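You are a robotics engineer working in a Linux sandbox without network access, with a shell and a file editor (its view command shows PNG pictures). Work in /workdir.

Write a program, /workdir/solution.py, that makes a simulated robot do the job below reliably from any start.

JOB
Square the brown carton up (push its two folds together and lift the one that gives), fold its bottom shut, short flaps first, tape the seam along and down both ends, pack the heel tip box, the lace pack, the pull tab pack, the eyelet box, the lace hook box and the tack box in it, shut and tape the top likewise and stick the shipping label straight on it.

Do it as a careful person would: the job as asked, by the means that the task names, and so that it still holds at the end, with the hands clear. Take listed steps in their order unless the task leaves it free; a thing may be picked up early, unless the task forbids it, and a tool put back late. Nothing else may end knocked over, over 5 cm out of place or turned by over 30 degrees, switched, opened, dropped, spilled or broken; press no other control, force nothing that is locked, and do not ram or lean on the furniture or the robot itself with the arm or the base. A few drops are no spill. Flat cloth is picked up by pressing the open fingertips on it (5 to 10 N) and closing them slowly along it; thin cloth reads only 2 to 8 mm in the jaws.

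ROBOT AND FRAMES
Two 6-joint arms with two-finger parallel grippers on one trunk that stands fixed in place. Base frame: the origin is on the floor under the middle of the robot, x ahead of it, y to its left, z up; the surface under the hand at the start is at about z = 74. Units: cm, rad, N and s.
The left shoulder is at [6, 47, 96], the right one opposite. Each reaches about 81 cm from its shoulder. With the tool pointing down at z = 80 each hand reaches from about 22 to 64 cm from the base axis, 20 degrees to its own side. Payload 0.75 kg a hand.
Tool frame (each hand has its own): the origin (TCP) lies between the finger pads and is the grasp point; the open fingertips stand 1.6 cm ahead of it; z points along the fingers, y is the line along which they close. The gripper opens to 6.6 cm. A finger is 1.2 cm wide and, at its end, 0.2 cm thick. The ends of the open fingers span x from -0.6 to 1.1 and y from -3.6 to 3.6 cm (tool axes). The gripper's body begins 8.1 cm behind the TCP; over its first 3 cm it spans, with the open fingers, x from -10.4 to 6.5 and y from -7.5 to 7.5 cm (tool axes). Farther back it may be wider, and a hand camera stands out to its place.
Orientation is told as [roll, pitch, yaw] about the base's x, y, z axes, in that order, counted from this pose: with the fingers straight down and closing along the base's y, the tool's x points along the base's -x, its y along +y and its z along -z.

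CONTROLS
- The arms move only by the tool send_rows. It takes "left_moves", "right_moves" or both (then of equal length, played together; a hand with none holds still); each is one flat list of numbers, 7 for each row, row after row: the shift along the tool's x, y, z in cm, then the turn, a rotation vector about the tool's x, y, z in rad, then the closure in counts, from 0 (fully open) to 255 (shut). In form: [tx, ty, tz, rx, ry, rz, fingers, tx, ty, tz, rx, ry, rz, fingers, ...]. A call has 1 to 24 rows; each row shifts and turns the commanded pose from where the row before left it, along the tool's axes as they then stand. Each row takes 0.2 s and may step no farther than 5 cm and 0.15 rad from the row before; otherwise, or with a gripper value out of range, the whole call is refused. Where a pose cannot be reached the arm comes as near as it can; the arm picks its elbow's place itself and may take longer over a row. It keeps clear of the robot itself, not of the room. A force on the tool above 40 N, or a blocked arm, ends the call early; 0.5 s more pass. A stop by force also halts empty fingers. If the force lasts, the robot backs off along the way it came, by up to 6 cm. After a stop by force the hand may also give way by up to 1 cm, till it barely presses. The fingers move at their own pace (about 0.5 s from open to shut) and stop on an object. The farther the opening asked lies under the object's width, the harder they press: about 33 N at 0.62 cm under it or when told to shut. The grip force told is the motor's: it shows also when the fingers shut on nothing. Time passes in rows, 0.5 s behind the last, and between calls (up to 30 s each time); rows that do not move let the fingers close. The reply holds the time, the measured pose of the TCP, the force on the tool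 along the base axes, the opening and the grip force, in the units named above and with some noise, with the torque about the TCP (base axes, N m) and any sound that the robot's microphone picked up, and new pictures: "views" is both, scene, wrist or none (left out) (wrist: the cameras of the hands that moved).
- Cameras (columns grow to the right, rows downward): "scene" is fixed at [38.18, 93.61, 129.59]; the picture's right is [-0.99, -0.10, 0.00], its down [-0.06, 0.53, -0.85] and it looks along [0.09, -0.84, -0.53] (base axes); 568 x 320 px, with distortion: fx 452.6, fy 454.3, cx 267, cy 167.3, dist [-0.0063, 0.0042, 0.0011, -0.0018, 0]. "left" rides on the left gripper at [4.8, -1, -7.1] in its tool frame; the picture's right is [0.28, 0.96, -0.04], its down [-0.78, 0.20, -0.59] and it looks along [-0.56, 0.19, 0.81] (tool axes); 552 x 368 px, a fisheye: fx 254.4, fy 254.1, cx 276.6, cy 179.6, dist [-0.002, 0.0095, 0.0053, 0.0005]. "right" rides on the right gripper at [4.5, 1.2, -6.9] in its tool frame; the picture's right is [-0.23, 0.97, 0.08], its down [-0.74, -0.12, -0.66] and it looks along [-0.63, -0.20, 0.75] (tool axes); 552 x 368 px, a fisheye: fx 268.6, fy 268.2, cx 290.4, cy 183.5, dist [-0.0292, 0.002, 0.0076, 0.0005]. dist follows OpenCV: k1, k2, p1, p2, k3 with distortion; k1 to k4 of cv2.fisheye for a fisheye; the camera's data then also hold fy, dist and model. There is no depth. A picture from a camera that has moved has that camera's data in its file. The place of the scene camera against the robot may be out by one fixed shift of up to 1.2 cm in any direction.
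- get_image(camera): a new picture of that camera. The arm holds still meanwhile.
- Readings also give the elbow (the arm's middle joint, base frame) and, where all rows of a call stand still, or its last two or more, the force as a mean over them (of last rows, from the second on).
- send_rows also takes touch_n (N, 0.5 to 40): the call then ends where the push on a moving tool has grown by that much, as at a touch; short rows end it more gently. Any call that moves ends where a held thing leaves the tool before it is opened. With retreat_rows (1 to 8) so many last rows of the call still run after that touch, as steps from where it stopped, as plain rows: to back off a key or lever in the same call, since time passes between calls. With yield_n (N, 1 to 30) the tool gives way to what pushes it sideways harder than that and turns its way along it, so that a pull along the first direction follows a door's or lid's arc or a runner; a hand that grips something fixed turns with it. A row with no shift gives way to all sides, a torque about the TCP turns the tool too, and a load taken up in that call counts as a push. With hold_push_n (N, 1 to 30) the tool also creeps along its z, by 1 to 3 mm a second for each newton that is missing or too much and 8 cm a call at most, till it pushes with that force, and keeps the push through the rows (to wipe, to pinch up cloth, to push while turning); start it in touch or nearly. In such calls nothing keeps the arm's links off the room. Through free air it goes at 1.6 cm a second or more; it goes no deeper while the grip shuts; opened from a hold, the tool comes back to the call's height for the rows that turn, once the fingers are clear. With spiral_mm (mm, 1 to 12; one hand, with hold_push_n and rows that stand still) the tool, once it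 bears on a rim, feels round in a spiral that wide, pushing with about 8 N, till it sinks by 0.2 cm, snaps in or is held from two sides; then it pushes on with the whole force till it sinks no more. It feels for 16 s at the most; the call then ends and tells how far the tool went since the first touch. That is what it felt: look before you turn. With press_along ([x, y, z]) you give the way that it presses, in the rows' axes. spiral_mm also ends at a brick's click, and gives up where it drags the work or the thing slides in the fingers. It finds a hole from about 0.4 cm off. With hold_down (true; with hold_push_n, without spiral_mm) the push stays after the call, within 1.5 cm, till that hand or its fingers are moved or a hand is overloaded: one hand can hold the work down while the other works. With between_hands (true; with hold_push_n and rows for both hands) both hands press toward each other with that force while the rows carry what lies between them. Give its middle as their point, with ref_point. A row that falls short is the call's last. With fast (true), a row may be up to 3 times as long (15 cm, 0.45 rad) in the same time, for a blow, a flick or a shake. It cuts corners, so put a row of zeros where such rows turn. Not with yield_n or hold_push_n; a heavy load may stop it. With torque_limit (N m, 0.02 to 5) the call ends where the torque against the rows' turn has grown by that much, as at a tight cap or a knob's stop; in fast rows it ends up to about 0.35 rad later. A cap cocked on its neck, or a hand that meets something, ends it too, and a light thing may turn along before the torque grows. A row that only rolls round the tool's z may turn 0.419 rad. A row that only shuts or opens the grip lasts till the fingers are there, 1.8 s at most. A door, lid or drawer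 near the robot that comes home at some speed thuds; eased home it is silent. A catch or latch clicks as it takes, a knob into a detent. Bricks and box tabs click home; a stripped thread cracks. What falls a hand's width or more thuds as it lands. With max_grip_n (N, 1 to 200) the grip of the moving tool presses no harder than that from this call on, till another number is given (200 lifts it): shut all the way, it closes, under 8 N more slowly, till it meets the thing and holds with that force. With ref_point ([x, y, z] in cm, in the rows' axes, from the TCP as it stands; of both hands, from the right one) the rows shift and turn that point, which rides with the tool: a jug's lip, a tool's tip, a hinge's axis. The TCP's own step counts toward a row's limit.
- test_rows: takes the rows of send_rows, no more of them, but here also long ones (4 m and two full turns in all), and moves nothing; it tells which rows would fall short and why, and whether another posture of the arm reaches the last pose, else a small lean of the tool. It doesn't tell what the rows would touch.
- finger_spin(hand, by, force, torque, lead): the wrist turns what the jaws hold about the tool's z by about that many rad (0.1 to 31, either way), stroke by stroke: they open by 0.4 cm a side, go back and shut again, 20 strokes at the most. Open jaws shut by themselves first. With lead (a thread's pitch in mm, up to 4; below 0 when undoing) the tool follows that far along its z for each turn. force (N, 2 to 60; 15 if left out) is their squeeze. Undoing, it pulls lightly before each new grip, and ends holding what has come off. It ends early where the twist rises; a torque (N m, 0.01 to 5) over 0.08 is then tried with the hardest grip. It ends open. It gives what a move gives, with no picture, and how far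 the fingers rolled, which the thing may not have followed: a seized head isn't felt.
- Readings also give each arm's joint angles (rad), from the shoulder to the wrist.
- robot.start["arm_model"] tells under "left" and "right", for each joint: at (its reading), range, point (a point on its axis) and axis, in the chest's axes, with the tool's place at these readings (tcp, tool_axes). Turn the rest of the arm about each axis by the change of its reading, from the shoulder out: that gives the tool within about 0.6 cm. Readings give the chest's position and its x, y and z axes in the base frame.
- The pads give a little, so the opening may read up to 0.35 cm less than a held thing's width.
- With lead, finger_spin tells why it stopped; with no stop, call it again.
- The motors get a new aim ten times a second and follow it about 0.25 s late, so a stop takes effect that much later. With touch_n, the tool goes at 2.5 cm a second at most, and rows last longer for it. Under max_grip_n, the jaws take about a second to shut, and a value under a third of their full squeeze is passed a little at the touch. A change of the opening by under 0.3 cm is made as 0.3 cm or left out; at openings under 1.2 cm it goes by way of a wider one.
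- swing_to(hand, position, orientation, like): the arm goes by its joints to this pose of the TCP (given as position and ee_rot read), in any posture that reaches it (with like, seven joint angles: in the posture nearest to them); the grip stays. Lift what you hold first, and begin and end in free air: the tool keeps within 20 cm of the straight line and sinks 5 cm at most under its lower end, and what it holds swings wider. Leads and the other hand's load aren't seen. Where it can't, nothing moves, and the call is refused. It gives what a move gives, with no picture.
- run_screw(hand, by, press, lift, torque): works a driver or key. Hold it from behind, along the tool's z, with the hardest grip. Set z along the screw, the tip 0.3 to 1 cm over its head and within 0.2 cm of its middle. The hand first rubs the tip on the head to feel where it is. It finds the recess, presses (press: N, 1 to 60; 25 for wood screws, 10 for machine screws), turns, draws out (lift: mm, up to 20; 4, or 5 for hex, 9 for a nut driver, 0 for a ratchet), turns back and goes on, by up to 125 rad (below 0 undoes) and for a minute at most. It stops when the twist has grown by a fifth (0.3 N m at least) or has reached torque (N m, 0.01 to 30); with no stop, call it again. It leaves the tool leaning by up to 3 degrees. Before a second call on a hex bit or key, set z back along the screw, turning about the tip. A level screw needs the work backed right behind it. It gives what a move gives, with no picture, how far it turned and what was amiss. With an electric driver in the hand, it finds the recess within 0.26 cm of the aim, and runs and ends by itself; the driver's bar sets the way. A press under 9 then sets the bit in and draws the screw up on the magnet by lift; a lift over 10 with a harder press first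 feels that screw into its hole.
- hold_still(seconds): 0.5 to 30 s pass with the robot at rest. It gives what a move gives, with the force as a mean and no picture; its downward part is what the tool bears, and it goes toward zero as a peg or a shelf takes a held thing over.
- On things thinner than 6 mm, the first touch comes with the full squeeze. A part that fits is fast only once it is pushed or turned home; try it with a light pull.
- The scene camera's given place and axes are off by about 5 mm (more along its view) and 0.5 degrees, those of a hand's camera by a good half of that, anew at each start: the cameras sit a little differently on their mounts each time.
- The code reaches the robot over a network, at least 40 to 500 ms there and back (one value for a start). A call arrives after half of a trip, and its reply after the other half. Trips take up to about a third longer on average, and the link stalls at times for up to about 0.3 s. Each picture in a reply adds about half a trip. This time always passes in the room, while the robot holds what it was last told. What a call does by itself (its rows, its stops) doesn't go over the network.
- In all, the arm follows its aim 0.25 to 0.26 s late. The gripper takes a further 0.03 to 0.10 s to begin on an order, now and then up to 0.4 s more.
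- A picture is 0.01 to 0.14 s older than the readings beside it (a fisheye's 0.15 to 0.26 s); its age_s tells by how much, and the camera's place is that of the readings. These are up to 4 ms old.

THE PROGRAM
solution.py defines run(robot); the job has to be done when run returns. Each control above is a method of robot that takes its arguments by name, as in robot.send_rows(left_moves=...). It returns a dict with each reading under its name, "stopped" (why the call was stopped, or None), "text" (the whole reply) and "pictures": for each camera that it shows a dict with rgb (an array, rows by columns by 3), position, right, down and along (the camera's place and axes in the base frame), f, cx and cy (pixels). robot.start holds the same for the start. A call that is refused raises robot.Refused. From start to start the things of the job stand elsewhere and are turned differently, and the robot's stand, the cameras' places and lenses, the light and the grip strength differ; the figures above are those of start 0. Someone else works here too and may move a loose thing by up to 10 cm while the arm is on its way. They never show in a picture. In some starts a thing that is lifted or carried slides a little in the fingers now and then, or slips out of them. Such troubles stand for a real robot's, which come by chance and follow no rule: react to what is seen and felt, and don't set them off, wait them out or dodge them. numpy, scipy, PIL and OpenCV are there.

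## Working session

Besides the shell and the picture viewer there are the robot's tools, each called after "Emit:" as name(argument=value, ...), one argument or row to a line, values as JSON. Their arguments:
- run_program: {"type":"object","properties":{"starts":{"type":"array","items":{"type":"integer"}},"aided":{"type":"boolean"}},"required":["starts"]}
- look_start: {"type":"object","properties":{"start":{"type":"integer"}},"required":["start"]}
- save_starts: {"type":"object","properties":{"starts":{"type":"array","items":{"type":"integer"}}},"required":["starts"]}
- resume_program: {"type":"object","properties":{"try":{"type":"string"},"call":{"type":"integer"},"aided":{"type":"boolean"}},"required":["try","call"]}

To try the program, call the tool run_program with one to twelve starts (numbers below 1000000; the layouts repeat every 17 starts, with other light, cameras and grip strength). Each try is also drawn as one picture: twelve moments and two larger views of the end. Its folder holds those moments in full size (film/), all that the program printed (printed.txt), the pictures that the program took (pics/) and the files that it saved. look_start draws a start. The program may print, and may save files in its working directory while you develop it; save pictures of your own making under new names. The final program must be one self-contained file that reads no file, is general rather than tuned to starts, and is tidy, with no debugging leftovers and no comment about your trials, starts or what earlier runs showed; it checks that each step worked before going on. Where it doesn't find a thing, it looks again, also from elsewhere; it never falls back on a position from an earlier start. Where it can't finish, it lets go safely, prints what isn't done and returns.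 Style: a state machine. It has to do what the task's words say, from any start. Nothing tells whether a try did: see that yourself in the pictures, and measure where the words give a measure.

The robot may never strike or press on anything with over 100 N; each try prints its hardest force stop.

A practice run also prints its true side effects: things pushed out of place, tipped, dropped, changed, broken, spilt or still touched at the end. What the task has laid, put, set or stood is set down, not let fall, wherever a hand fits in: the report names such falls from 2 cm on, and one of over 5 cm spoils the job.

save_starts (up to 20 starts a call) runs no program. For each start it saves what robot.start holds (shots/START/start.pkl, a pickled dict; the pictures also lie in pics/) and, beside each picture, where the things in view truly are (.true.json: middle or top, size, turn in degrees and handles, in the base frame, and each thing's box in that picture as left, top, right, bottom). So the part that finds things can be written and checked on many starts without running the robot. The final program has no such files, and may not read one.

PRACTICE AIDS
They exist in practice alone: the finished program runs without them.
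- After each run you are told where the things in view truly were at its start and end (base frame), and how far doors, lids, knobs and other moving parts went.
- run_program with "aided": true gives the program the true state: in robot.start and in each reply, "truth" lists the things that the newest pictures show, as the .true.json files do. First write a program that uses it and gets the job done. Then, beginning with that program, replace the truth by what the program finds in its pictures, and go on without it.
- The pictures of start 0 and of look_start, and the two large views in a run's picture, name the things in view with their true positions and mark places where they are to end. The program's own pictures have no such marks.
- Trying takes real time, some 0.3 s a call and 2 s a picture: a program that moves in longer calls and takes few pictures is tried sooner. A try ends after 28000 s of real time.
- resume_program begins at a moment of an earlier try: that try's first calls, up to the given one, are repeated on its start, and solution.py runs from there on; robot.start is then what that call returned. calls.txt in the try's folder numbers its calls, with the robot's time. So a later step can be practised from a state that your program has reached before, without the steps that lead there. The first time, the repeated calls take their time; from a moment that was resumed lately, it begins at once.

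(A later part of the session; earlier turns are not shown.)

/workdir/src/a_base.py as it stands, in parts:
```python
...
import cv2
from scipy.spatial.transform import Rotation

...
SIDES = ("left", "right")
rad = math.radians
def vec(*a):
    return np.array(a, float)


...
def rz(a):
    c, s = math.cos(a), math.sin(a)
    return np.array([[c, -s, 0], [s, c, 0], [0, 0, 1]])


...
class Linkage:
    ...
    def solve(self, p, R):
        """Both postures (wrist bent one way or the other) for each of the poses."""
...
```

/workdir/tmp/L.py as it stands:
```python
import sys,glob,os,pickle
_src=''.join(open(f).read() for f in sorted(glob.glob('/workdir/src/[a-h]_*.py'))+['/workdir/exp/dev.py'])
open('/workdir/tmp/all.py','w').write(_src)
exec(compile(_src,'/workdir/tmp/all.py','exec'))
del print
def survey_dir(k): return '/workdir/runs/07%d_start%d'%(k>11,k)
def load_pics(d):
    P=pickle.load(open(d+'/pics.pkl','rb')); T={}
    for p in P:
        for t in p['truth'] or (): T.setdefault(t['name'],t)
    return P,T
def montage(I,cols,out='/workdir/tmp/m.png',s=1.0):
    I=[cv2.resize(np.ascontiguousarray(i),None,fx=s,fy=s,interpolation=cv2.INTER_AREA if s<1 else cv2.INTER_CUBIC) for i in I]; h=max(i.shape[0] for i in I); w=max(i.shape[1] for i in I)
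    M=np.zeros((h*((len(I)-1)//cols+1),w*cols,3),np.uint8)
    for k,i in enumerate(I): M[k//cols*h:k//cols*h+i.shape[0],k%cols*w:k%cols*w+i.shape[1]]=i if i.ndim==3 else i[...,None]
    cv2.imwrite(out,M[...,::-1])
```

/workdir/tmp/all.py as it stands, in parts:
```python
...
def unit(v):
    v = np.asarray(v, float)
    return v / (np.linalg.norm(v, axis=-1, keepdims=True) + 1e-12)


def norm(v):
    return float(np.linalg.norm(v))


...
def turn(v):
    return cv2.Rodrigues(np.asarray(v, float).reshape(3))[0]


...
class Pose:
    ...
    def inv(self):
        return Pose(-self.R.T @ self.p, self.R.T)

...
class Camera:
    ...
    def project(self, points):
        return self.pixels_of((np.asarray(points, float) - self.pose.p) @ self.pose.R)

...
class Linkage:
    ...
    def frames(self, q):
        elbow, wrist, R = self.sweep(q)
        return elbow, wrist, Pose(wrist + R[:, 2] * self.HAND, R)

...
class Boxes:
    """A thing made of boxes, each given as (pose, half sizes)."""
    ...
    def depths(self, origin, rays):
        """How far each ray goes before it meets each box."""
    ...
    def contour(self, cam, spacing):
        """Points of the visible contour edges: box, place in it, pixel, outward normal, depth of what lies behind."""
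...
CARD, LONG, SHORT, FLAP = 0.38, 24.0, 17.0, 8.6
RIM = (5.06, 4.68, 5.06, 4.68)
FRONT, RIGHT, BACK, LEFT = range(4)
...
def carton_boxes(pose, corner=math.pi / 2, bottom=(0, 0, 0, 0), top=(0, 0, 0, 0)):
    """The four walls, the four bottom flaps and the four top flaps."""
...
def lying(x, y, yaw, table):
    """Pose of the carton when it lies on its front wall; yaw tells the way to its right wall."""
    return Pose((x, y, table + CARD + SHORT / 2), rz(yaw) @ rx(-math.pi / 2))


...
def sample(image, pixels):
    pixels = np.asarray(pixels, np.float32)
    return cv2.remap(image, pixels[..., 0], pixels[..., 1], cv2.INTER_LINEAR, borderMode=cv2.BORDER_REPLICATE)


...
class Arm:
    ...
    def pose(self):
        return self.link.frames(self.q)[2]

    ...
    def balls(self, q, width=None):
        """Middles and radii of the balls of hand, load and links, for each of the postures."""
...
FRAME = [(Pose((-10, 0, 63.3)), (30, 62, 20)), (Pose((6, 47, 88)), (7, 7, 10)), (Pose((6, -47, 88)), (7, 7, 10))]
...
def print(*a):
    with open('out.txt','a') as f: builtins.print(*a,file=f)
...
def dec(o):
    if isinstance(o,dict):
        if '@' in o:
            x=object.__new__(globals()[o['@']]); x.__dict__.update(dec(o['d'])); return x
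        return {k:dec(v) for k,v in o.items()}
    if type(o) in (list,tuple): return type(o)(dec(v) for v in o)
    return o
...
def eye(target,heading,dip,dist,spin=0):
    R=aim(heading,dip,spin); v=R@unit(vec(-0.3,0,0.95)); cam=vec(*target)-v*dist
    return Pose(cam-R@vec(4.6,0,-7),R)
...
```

```bash
cd /workdir/tmp && cat > q.py <<'E'
from L import *
P,T=load_pics(survey_dir(5))
montage([P[i]['data']['rgb'] for i in (0,1,2,3,4,5,6,7,8,9,10,11)],4,s=0.75)
print([ (i,p['cam']) for i,p in enumerate(P)])
for n,t in T.items():
    if 'flap' not in n and 'wall' not in n: print(n,t.get('centre'),t.get('yaw'),t.get('size'))
E
python3 q.py
```

```text
[(0, 'scene'), (1, 'right'), (2, 'left'), (3, 'left'), (4, 'right'), (5, 'scene'), (6, 'left'), (7, 'right'), (8, 'left'), (9, 'right'), (10, 'left'), (11, 'right'), (12, 'left'), (13, 'left'), (14, 'left'), (15, 'left'), (16, 'left'), (17, 'left'), (18, 'left'), (19, 'left'), (20, 'left'), (21, 'right'), (22, 'right'), (23, 'right'), (24, 'right'), (25, 'right'), (26, 'right'), (27, 'right'), (28, 'right'), (29, 'right'), (30, 'scene'), (31, 'left'), (32, 'left'), (33, 'left'), (34, 'right'), (35, 'right'), (36, 'right')]
brown carton [42.7, 4.2, 74.4] -98.0 [24.0, 10.1, 0.4]
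heel tip box [54.4, 40.7, 76.5] 25.0 [6.8, 4.9, 3.4]
brown carton inside None -98.0 [22.8, 15.8]
lace pack [43.9, 37.4, 76.0] -160.0 [8.3, 3.9, 2.4]
pull tab pack [56.5, 32.9, 75.9] 22.0 [7.3, 3.9, 2.1]
eyelet box [52.6, 47.8, 76.2] 138.0 [5.8, 4.4, 2.9]
lace hook box [44.2, 29.9, 76.2] -51.0 [5.3, 4.4, 2.9]
tack box [41.1, 43.4, 76.2] -111.0 [5.3, 3.9, 2.7]
shipping label [76.8, -35.9, 81.7] -56.0 [7.6, 11.4, 0.0]
spares board [48.4, 38.0, 74.5] -160.0 [21.2, 25.2, 0.6]
red tape gun [53.1, -35.5, 77.1] 43.0 [30.7, 12.5, 5.8]
label feeder [78.9, -34.4, 78.0] -56.0 [12.0, 11.8, 7.5]
```

View /workdir/tmp/m.png

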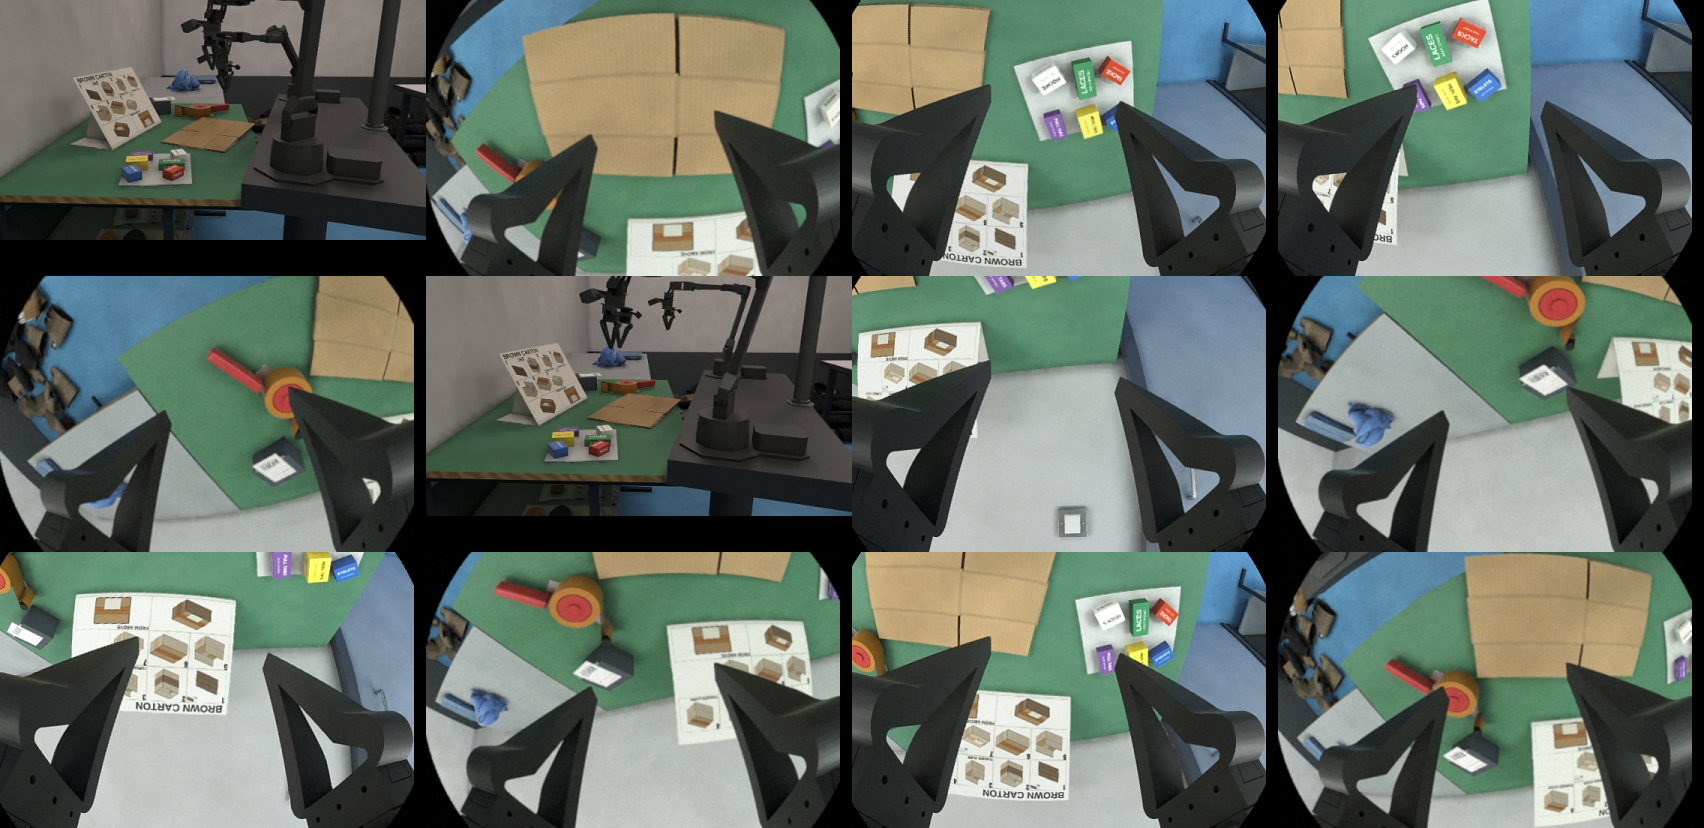

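```bash
cd /workdir/tmp && cat > q.py <<'E'
from L import *
I=[]
for k in (0,3,5,8,11,14):
    P,T=load_pics(survey_dir(k))
    I.append(P[8]['data']['rgb'][::-1,::-1][130:,150:])
montage(I,3,s=1.5)
for n,t in T.items():
    if 'inside' in n or 'label' in n: print(t)
E
python3 q.py
```

```text
{'name': 'brown carton inside', 'top': [44.6, 7.9, 83.8], 'size': [22.8, 15.8], 'yaw': -95.0}
{'name': 'shipping label', 'centre': [74.9, -35.8, 82.5], 'size': [7.6, 11.4, 0.0], 'yaw': -98.0, 'tilt': 0, 'foot_top_z': [82.4, 82.6]}
{'name': 'label feeder', 'centre': [77.5, -36.1, 78.7], 'size': [12.0, 11.8, 7.5], 'yaw': -98.0, 'tilt': 0, 'foot_top_z': [75.0, 82.5]}
```

View /workdir/tmp/m.png

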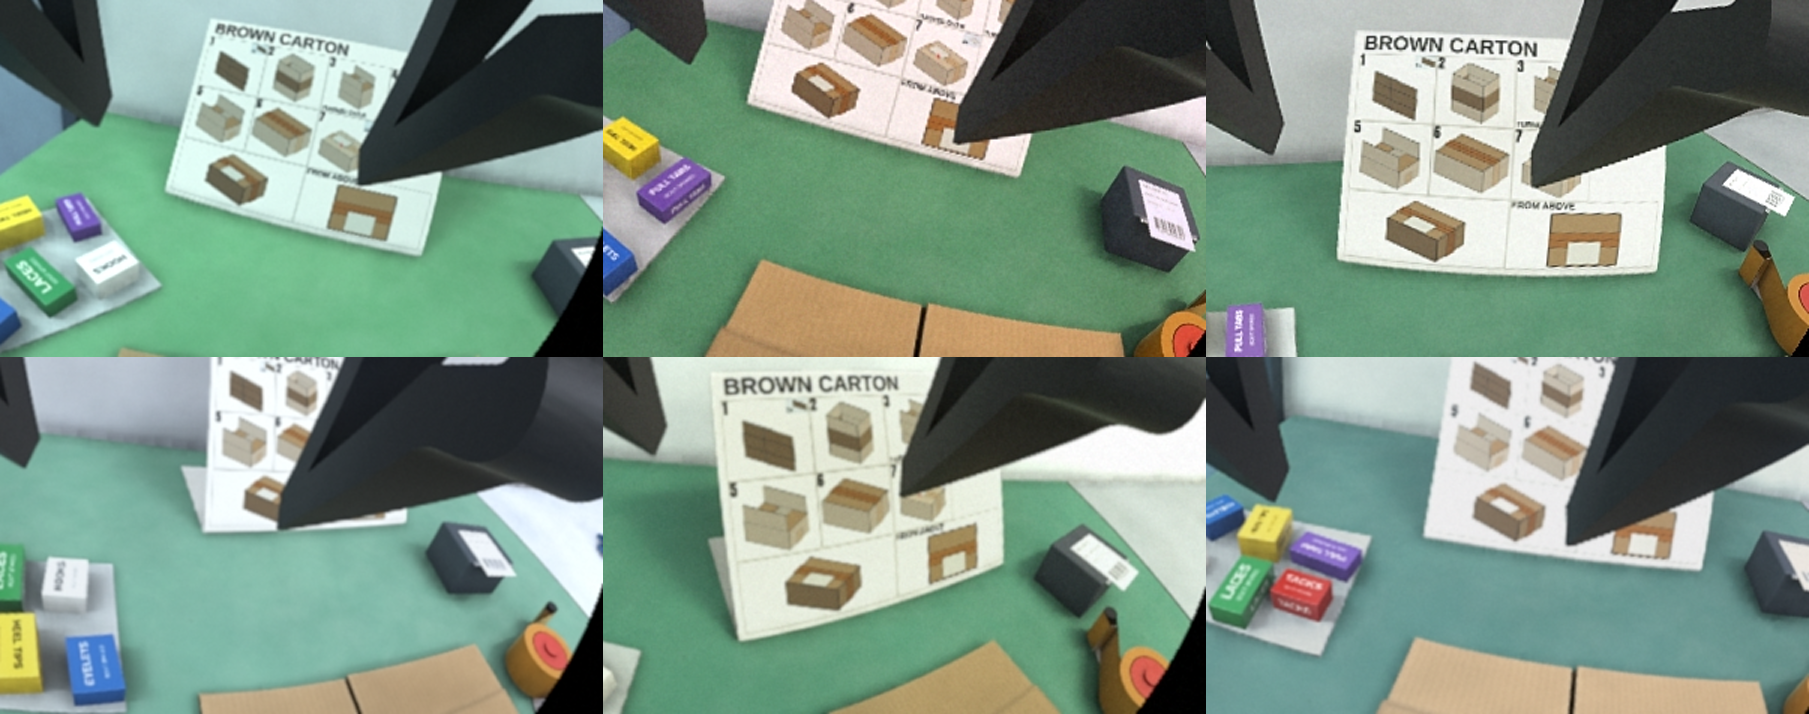

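```bash
cd /workdir && cat > src/e_see.py <<'E'


class Eye:
    """What is known of one camera beyond its data: how it truly sits, and its colour cast."""

    def __init__(self, arm=None):
        self.arm = arm
        self.mount = np.zeros(6)
        self.cast = np.zeros(2, np.float32)


class View(Camera):
    """A picture as the program uses it: with the posture it was taken in and what of the robot is in it."""
    COARSE = 4

    def __init__(self, data, eye, arms):
        super().__init__(data)
        self.eye, self.given = eye, self.pose
        if eye.arm:
            self.reading = eye.arm.reading
            self.given = eye.arm.link.frames(self.reading)[2].inv() * self.pose
        self.place()
        self.colour = cv2.GaussianBlur(self.rgb.astype(np.float32), (0, 0), 0.7)
        self.cover = self.robot_depth(arms)

    def place(self):
        arm, mount = self.eye.arm, self.eye.mount
        self.pose = Pose(self.given.p + mount[:3], turn(mount[3:]) @ self.given.R)
        if arm:
            self.pose = arm.link.frames(self.reading + arm.offsets)[2] * self.pose

    def robot_depth(self, arms):
        """How far the camera sees, on a coarse grid, before it meets the robot or the rim of its lens."""
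        grid = np.mgrid[:self.h:self.COARSE, :self.w:self.COARSE][::-1].transpose(1, 2, 0)
        rays = self.rays(grid.reshape(-1, 2))
        depth = Boxes(FRAME).depths(self.pose.p, rays).min(0)
        for arm in arms:
            middles, radii = arm.balls(arm.q)
            away = np.linalg.norm(middles - self.pose.p, axis=1)
            along = rays @ (middles - self.pose.p).T
            hit = (along > 0) & (away ** 2 - along ** 2 < (radii + 0.008 * away) ** 2) & (away > radii + 1.5)
            depth = np.minimum(depth, np.where(hit, along - radii, 999).min(1))
        depth = depth.reshape(grid.shape[:2]) * (cv2.blur(self.colour.max(2), (9, 9))[::self.COARSE, ::self.COARSE] > 9)
        return cv2.erode(depth.astype(np.float32), np.ones((3, 3)))

    def shows(self, points, pixels=None):
        """Which of the points are in the picture and not behind the robot."""
        pixels = self.project(points) if pixels is None else pixels
        cell = np.clip((pixels / self.COARSE + 0.5).astype(int), 0, np.subtract(self.cover.shape[::-1], 1))
        line = points - self.pose.p
        away = np.linalg.norm(line, axis=-1)
        inside = (pixels > 1).all(-1) & (pixels < (self.w - 2, self.h - 2)).all(-1) & (line @ self.pose.R[:, 2] > 0.3 * away)
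        return inside & (self.cover[cell[..., 1], cell[..., 0]] > away)

    def hues(self, colours):
        """Red and blue against green, as logarithms, without the camera's cast."""
        logs = np.log(colours + 0.1 * colours.max(-1, keepdims=True) + 3)
        return logs[..., ::2] - logs[..., 1:2] - self.eye.cast
E
cd tmp && cat >> L.py <<'E'
def load_views(d):
    P,T=load_pics(d); arms={k:a for k,a in dec(P[0]['arms']).items()}
    for a in arms.values(): a.offsets=np.zeros(6)
    eyes={k:Eye(arms.get(k)) for k in ('left','right','scene')}; V=[]
    for p in P:
        A=dec(p['arms'])
        for k,a in arms.items(): a.reading,a.width,a.load=A[k].reading,A[k].width,A[k].load
        v=View(p['data'],eyes[p['cam']],arms.values()); v.name=p['cam']; v.A=A.get(p['cam']); v.P=p; V.append(v)
    return V,T,eyes,arms
E
cat > q.py <<'E'
from L import *
t=time.time();V,T,eyes,arms=load_views(survey_dir(5)); print(time.time()-t)
I=[]
for i in (0,1,2,13,22,33):
    v=V[i]; m=cv2.resize((v.cover<200).astype(np.uint8),(v.w,v.h),interpolation=0); im=v.rgb.copy(); im[m>0,0]=150; I.append(im)
montage(I,3,s=0.9)
E
python3 q.py
```

```text
1.1784789562225342
```

View /workdir/tmp/m.png

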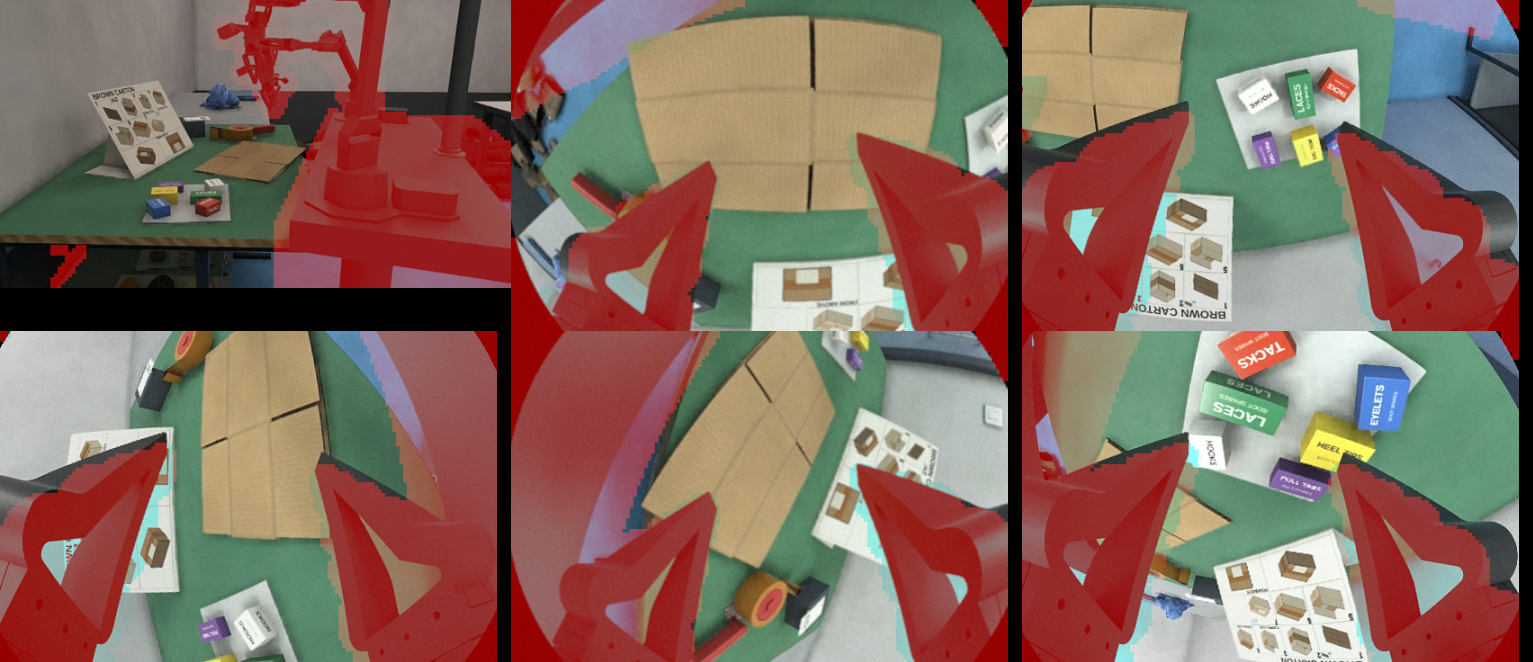

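```bash
cd /workdir && cat >> src/e_see.py <<'E'

    def likeness(self, colours, tint):
        """How much each colour is like a tint, from 0 to 1."""
        off = (self.hues(colours) - tint[0]) / tint[1]
        return 1 / (1 + (off ** 2).sum(-1) ** 2)

    def edges(self, pixels, normals, outline, reach, tint):
        """Across each contour point, how far out the thing ends in the picture, and how plainly."""
        steps = np.arange(-reach - 3, reach + 3.1, 0.5)
        line = sample(self.colour, pixels[:, None] + normals[:, None] * steps[:, None])
        like = self.likeness(line, tint)
        change = np.linalg.norm(line[:, 8:-4] - line[:, 4:-8], axis=2) / (np.linalg.norm(line[:, 6:-6], axis=2) + 30)
        inner, outer = like[:, :-12], like[:, 12:]
        plain = np.sqrt(change) * inner * (1 - 0.8 * outer * outline[:, None])
        at = (plain * (1 - 0.3 * (steps[6:-6] / reach) ** 2)).argmax(1)
        each = np.arange(len(at))
        near = line[each[:, None], at[:, None] + np.arange(13)]
        slope = np.maximum((np.diff(near, axis=1) * (near[:, -1:] - near[:, :1])).sum(2), 0) ** 2
        return steps[at + 6] + slope @ np.arange(-2.75, 3, 0.5) / (slope.sum(1) + 1e-9), plain[each, at]


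CARDBOARD = (vec(0.16, -0.28), vec(0.14, 0.17))


class Fit:
    """Adjusts numbers until the contours of the boxes that they describe lie on the edges in the pictures."""
    PLAIN = 0.16

    def __init__(self, views, shape, start, spread, tint, spacing=0.8, slip=1.5):
        self.views, self.shape, self.tint, self.spacing, self.slip = views, shape, tint, spacing, slip
        self.start, self.spread = np.array(start, float), np.array(spread, float)
        self.x = self.start.copy()
        self.shifts = np.zeros((len(views), 2))

    def marks(self, boxes, reach):
        """For each picture the contour points, their normals, the edge pixels found for them and how plain those are."""
        for view, shift in zip(self.views, self.shifts):
            index, local, pixels, normals, behind = boxes.contour(view, self.spacing)
            seen = view.shows(boxes.place(index, local), pixels) & (behind > (1.5 if reach < 6 else 99))
            index, local, pixels, normals = index[seen], local[seen], pixels[seen] + shift, normals[seen]
            out, plain = view.edges(pixels, normals, np.isinf(behind[seen]), reach, self.tint) if seen.any() else np.zeros((2, 0))
            yield index, local / boxes.half[index], normals, pixels + normals * out[:, None], plain

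    def misses(self, x, marks):
        boxes = self.shape(x)
        return np.concatenate([((view.project(boxes.place(index, share * boxes.half[index])) - found) * normals).sum(1)
                               for view, (index, share, normals, found, _) in zip(self.views, marks)])

    def run(self, *reaches):
        n = len(self.x)
        for reach in reaches:
            marks = list(self.marks(self.shape(self.x), reach))
            miss = self.misses(self.x, marks)
            plain = np.concatenate([mark[4] for mark in marks]) > self.PLAIN
            slopes = np.array([(self.misses(self.x + nudge, marks) - miss) * 100 for nudge in np.diag(self.spread) / 100]).T
            slopes = np.hstack([slopes, block_diag(*(mark[2] * self.slip for mark in marks))])
            was = np.r_[(self.x - self.start) / self.spread, 0 * self.shifts.ravel()]
            step, scale = np.r_[np.zeros(n), self.shifts.ravel() / self.slip], max(0.6, reach / 5)
            for _ in range(8):
                weighted = slopes.T * (plain / (scale ** 2 + (miss + slopes @ step) ** 2) / 4)
                step = np.linalg.solve(weighted @ slopes + np.eye(len(step)), -weighted @ miss - was)
            self.x = self.x + step[:n] * self.spread
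            self.shifts = step[n:].reshape(-1, 2) * self.slip
            self.left = miss + slopes @ step
            self.points = len(miss)
            self.share = (plain & (np.abs(self.left) < 1.5)).sum() / (self.points + 10)
        self.shape(self.x)
        return self


def plan_grid(middle, span, cell, yaw=0.0):
    """A square grid of level points round a middle, its rows along the yaw."""
    steps = np.arange(-round(span / cell), round(span / cell) + 1) * cell
    return Pose(middle, rz(yaw))(np.stack([*np.meshgrid(steps, steps), np.zeros((len(steps),) * 2)], -1))


def plan_view(views, grid, measure, unseen=0.0):
    """The mean of what the pictures measure at each point of a grid, the nearer ones counting more."""
    total, weight = unseen * 0.02, 0.02
    for view in views:
        pixels = view.project(grid)
        share = view.shows(grid, pixels) * (40 / np.linalg.norm(grid - view.pose.p, axis=-1)) ** 2
        total, weight = total + share * measure(view, sample(view.colour, pixels)), weight + share
    return (total / weight).astype(np.float32)


def best_rectangle(plan, grid, half, rim, yaws):
    """Where a rectangle is most filled and its rim least: score, middle and yaw."""
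    cell = norm(grid[0, 1] - grid[0, 0])
    found = []
    for yaw in yaws:
        out = (np.abs(plan_grid((0, 0, 0), norm(half) + 1.5 * rim, cell, -yaw)[..., :2]) - half).max(-1)
        inside = np.clip(0.5 - out / cell, 0, 1)
        around = np.clip(0.5 - (out - rim) / cell, 0, 1) - inside
        score = cv2.filter2D(plan, -1, np.float32(inside / inside.sum() - around / around.sum()))
        found.append((score.max(), grid.reshape(-1, 3)[score.argmax()], yaw))
    return max(found, key=lambda entry: entry[0])


def find_flat_carton(views, table):
    grid = plan_grid((50, 5, table), 45, 1.0)
    plan = plan_view(views, grid, lambda view, colours: view.likeness(colours, (CARDBOARD[0], 1.3 * CARDBOARD[1])))
    score, middle, yaw = best_rectangle(plan, grid, ((LONG + SHORT) / 2, RIM[FRONT] + FLAP), 4, np.radians(np.arange(-180, 0, 4)))
    return score, middle - rz(yaw)[:, 0] * SHORT / 2, yaw
E
sed -i 's/^from scipy.spatial.transform import Rotation/from scipy.linalg import block_diag\nfrom scipy.spatial.transform import Rotation/' src/a_base.py
cd tmp && cat > c4.py <<'E'
from L import *
def calibrate(V,eyes,arms,x0):
    def shape(x):
        for i,k in enumerate(('left','right','scene')): eyes[k].mount=x[4+6*i:10+6*i]
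        for i,k in enumerate(SIDES): arms[k].offsets=x[22+6*i:28+6*i]
        for v in V: v.place()
        return carton_boxes(lying(*x[:4]),rad(2))
    sg=np.r_[3,3,.1,1,([.25]*3+[.005]*3)*2,[.8]*3+[.01]*3,[.03,.015,.015,.05,.04,.05]*2]
    return Fit(V,shape,np.r_[x0,np.zeros(30)],sg,CARDBOARD,1.0,0.5).run(45,30,15,6,3,3)
if __name__=='__main__':
  out={}
  for k in range(17):
    V,T,eyes,arms=load_views(survey_dir(k)); t=time.time()
    sc,m,yaw=find_flat_carton(V[:3]+V[10:12],74.3); c=T['brown carton']; tr=vec(*c['centre'][:2],rad(c['yaw']),c['foot_top_z'][0])
    g=plan_grid(m+rz(yaw)[:,0]*8.5,9,1.0,yaw)
    for n,e in eyes.items():
        H=[v.hues(sample(v.colour,v.project(g))[v.shows(g)]) for v in V[:31] if v.eye is e]
        e.cast=np.median(np.vstack(H),0)-CARDBOARD[0]
        e.sd=np.std([np.median(h,0) for h in H if len(h)>100],0)
    f=calibrate(V[:3]+V[10:31],eyes,arms,(*m[:2],yaw,74)); out[k]=f.x,{n:e.cast for n,e in eyes.items()}
    print(k,'%.2f'%sc,(vec(*m[:2],yaw)-tr[:3])*[1,1,57.3],'->',(f.x[:4]-tr)*[1,1,57.3,1],'share %.2f med %.2f'%(f.share,np.median(np.abs(f.left))),'slip %.2f'%f.shifts.std(),np.degrees(f.x[22:]).round(1),'%.1fs'%(time.time()-t),np.r_[[e.sd for e in eyes.values()]].max().round(3))
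  pickle.dump(out,open('cal.pkl','wb'))
E
python3 c4.py
```

```text
0 0.78 [-0.9  -1.11  0.  ] -> [ 0.64  0.08 -0.28  0.07] share 0.90 med 0.23 slip 0.34 [ 1.7  0.6 -0.5 -4.6 -1.8 -2.3  0.8  0.4 -0.7 -2.1 -1.3  0.2] 1.2s 0.004
1 0.68 [ 1.92  2.07 -3.  ] -> [ 0.11 -0.27 -0.45  0.08] share 0.94 med 0.21 slip 0.41 [-1.4 -0.2 -0.3  5.1  0.  -1.1 -0.7  0.  -0.1  0.4  1.5 -2.1] 1.3s 0.013
2 0.70 [0.07 0.14 4.  ] -> [0.04 0.31 0.33 0.23] share 0.94 med 0.20 slip 0.19 [-0.4 -0.2  0.1  0.1  0.4 -1.9  0.1 -0.3 -0.2  1.2 -0.5  5. ] 1.3s 0.004
3 0.71 [ 1.3  -1.71 -2.  ] -> [ 0.05  0.02 -0.29 -0.06] share 0.97 med 0.24 slip 0.32 [-0.5  0.4 -0.2  0.5  0.7 -0.3 -1.1  0.2 -0.1  2.9  0.4 -3.6] 1.5s 0.013
4 0.66 [ 0.06 -0.25  3.  ] -> [-0.15 -0.13 -0.55  0.2 ] share 0.94 med 0.20 slip 0.18 [ 0.7 -0.1 -0.1 -1.6  0.7  2.3 -0.2 -0.1 -0.4  0.3  1.9  1.1] 1.2s 0.007
5 0.77 [ 0.78  0.17 -2.  ] -> [-0.27  0.06 -0.6   0.14] share 0.95 med 0.23 slip 0.39 [ 1.1  0.3  0.1 -3.8  0.4 -1.6  0.1 -0.  -0.3  0.2  1.5 -2.7] 1.3s 0.003
6 0.79 [ 0.44  1.05 -4.  ] -> [ 0.2  -0.3  -0.69  0.1 ] share 0.96 med 0.16 slip 0.30 [-0.2  0.1 -0.4  1.6 -0.5  3.8 -0.4 -0.1  0.  -0.4  1.2  2.1] 1.5s 0.013
7 0.80 [-1.86  0.55 -5.  ] -> [ 0.01 -0.22  0.12  0.06] share 0.96 med 0.17 slip 0.21 [-0.4 -0.3  0.1  1.7  0.1  1.8  1.1 -0.1  0.3 -3.4 -0.3 -2.7] 1.4s 0.008
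8 0.70 [1.27 0.78 4.  ] -> [ 0.37  0.06 -0.55  0.29] share 0.93 med 0.23 slip 0.47 [-0.1 -0.6  0.4  0.8 -1.5 -1.7 -1.4 -1.   0.4  3.7 -0.   1.9] 1.3s 0.005
9 0.80 [ 0.48 -0.32  2.  ] -> [-0.07  0.41  0.04  0.08] share 0.93 med 0.20 slip 0.29 [-1.  -0.4  0.8  0.8  0.4  0.1  0.1  0.2 -0.5  1.  -0.3  1.3] 1.2s 0.01
10 0.74 [-0.06  0.15  2.  ] -> [ 0.34 -0.17 -0.09  0.06] share 0.94 med 0.21 slip 0.27 [ 0.5  0.1 -0.4 -0.7 -0.6 -1.  -0.9 -0.6  0.6  1.2 -0.3  0.4] 1.3s 0.009
11 0.73 [ 1.05 -0.25  4.  ] -> [ 0.13 -0.29 -0.4   0.06] share 0.95 med 0.21 slip 0.32 [ 1.3  0.2 -0.5 -1.9 -0.9  0.6 -2.5 -0.4  0.2  4.3  2.4 -0.9] 1.4s 0.01
12 0.75 [ 0.2  -0.41  2.  ] -> [0.23 0.01 0.31 0.1 ] share 0.94 med 0.18 slip 0.43 [-0.2  0.1  0.1  0.9 -1.1  0.9 -0.6 -0.2  0.2  1.8 -0.7  1.7] 1.5s 0.003
13 0.85 [-0.58 -1.03  3.  ] -> [0.47 0.28 0.67 0.19] share 0.95 med 0.20 slip 0.40 [ 0.2 -0.1  0.2 -1.5 -1.   1.1  0.6 -0.5  0.  -0.  -1.8  4. ] 1.4s 0.008
14 0.60 [-0.11 -0.05 -1.  ] -> [0.33 0.24 0.27 0.27] share 0.96 med 0.20 slip 0.25 [-2.  -0.8  0.3  4.1  0.7 -0.5  0.4 -0.2 -0.3  0.1 -1.5 -1.6] 1.4s 0.004
15 0.61 [ 0.9  -1.81  1.  ] -> [-0.37 -0.11  0.    0.06] share 0.95 med 0.20 slip 0.30 [ 0.2  0.  -0.1 -0.5  1.7  2.3 -0.2  0.4 -0.5  0.1  2.1 -0.1] 1.3s 0.003
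16 0.84 [-0.78  0.97  1.  ] -> [-0.13 -0.05 -0.4   0.1 ] share 0.96 med 0.20 slip 0.37 [ 0.9  0.4 -0.6 -2.2  0.7  2.4 -0.4 -0.1  0.3  0.1  1.   0.7] 1.3s 0.013
```

```bash
cd /workdir/tmp && cat >> L.py <<'E'
def calibrated(k):
    V,T,eyes,arms=load_views(survey_dir(k)); x,cast=pickle.load(open('/workdir/tmp/cal.pkl','rb'))[k]
    for i,n in enumerate(('left','right','scene')): eyes[n].mount=x[4+6*i:10+6*i]; eyes[n].cast=cast[n]
    for i,n in enumerate(SIDES): arms[n].offsets=x[22+6*i:28+6*i]
    for v in V:
        v.place(); A=dec(v.P['arms'])
        for n,a in arms.items(): a.reading,a.width=A[n].reading,A[n].width
        v.cover=v.robot_depth(arms.values())
    return V,T,eyes,arms,x
E
cat > q.py <<'E'
from L import *
I=[]
for k in range(8):
    V,T,eyes,arms,x=calibrated(k)
    for n in SIDES:
        W=[v for v in V if v.name==n]; im=np.median([v.rgb for v in W],0).astype(np.uint8); v=W[0]; tool=arms[n].link.frames(v.reading+arms[n].offsets)[2]
        for s in(-1,1):
            uv=v.project(tool(np.array([(xx,s*y,1.6) for xx,y in((-.25,3.3),(.75,3.3),(.75,3.6),(-.25,3.6))]))); c=uv.mean(0).astype(int)
            cr=cv2.resize(im[c[1]-20:c[1]+20,c[0]-20:c[0]+20],None,fx=5,fy=5,interpolation=cv2.INTER_CUBIC)
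            cv2.polylines(cr,[((uv-c+20.5)*5).astype(np.int32)],True,(255,0,0)); I.append(cr)
montage(I,8)
E
python3 q.py
```

```text
(no output)
```

View /workdir/tmp/m.png

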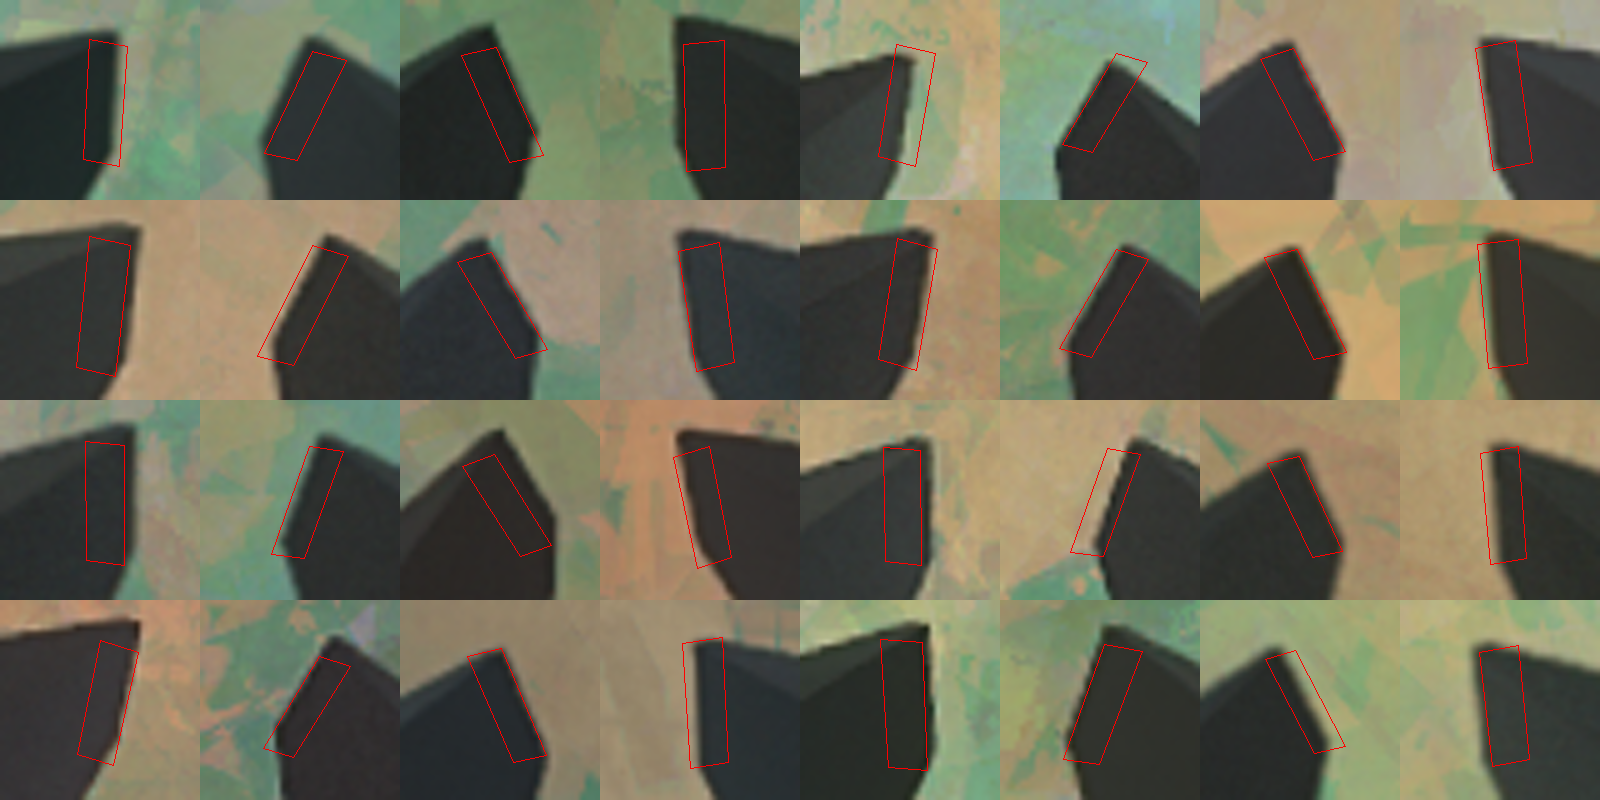

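```bash
cd /workdir/tmp && cat > q.py <<'E'
from L import *
NAMES=['heel tip box','lace pack','pull tab pack','eyelet box','lace hook box','tack box']
S={}
for k in range(17):
    V,T,eyes,arms,x=calibrated(k); c=T['brown carton']; sh=vec(x[0]-c['centre'][0],x[1]-c['centre'][1],x[3]-c['foot_top_z'][0])
    def G(n,fr=.4,off=(0,0,0),half=None):
        t=T[n]; s=np.array(t['size']); h=s*fr if half is None else half
        return Pose(t['centre']+sh,rz(rad(t['yaw'])))(np.stack([*np.meshgrid(np.linspace(-h[0],h[0],15),np.linspace(-h[1],h[1],15)),np.full((15,15),s[2]/2)],-1)+off)
    gs={n:G(n) for n in NAMES+['spares board','shipping label']}
    gs['hub']=G('red tape gun',off=(3.63,.9,0),half=(2,2)); gs['roll']=G('red tape gun',off=(3.63,5.4,0),half=(1,.2)); gs['handle']=G('red tape gun',off=(-9.2,-1.75,-1.2),half=(4,.3))
    gs['table']=G('brown carton',off=(8,16,-.4),half=(15,1)); gs['carton']=G('brown carton')
    for n,g in gs.items():
        for v in V:
            ok=v.shows(g)
            if ok.mean()>.8 and (v.name!='scene') and unit(v.pose.p-g[7,7])[2]>.7:
                c=sample(v.colour,v.project(g))[ok]; S.setdefault(n,[]).append(np.r_[np.median(v.hues(c),0),np.median(c.max(1))])
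for n,a in S.items():
    a=np.array(a); print('%15s'%n,len(a),'med',np.median(a,0),'lo',np.percentile(a,2,0),'hi',np.percentile(a,98,0))
E
python3 q.py
```

```text
   heel tip box 86 med [  0.04  -0.73 240.52] lo [ -0.03  -0.91 212.86] hi [  0.13  -0.37 254.39]
      lace pack 89 med [ -0.48  -0.34 169.52] lo [ -0.63  -0.45 134.08] hi [ -0.24  -0.14 236.8 ]
  pull tab pack 82 med [  0.22   0.47 191.56] lo [  0.07   0.16 150.8 ] hi [  0.28   0.63 247.89]
     eyelet box 91 med [ -0.44   0.4  206.84] lo [ -0.59   0.12 155.61] hi [ -0.13   0.57 252.52]
  lace hook box 76 med [  0.    -0.03 245.64] lo [ -0.04  -0.11 224.5 ] hi [  0.07   0.11 254.68]
       tack box 74 med [  0.75  -0.09 212.76] lo [  0.56  -0.24 163.17] hi [  0.95   0.07 248.12]
   spares board 96 med [ -0.02  -0.03 184.87] lo [ -0.04  -0.09 151.44] hi [  0.     0.06 223.41]
 shipping label 7 med [  0.02  -0.01 243.2 ] lo [ -0.    -0.04 232.26] hi [  0.05   0.02 252.18]
            hub 69 med [  0.82  -0.09 190.64] lo [  0.49  -0.27 156.13] hi [  0.91   0.07 252.98]
           roll 88 med [  0.33  -0.57 188.13] lo [  0.19  -0.79 134.99] hi [  0.41  -0.18 248.69]
         handle 56 med [  0.71  -0.06 212.77] lo [  0.43  -0.24 162.15] hi [  0.87   0.05 253.78]
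          table 41 med [ -0.33  -0.15 149.28] lo [ -0.42  -0.33 116.04] hi [ -0.27  -0.07 192.15]
         carton 203 med [  0.16  -0.28 182.3 ] lo [  0.15  -0.29 134.55] hi [  0.16  -0.26 224.61]
```

```bash
cd /workdir/tmp && cat > q.py <<'E'
from L import *
I=[]
for k in range(17):
    V,T,eyes,arms,x=calibrated(k); b=T['spares board']['centre']
    g=plan_grid((*b[:2],x[3]+.6+2.9),18,.125)
    W=[V[i] for i in (2,3,10,31,32,33)]
    im=np.stack([plan_view(W,g,lambda v,c:c[...,j]) for j in range(3)],-1)
    I.append(im.astype(np.uint8)[::-1])
montage(I,6)
E
python3 q.py
```

```text
(no output)
```

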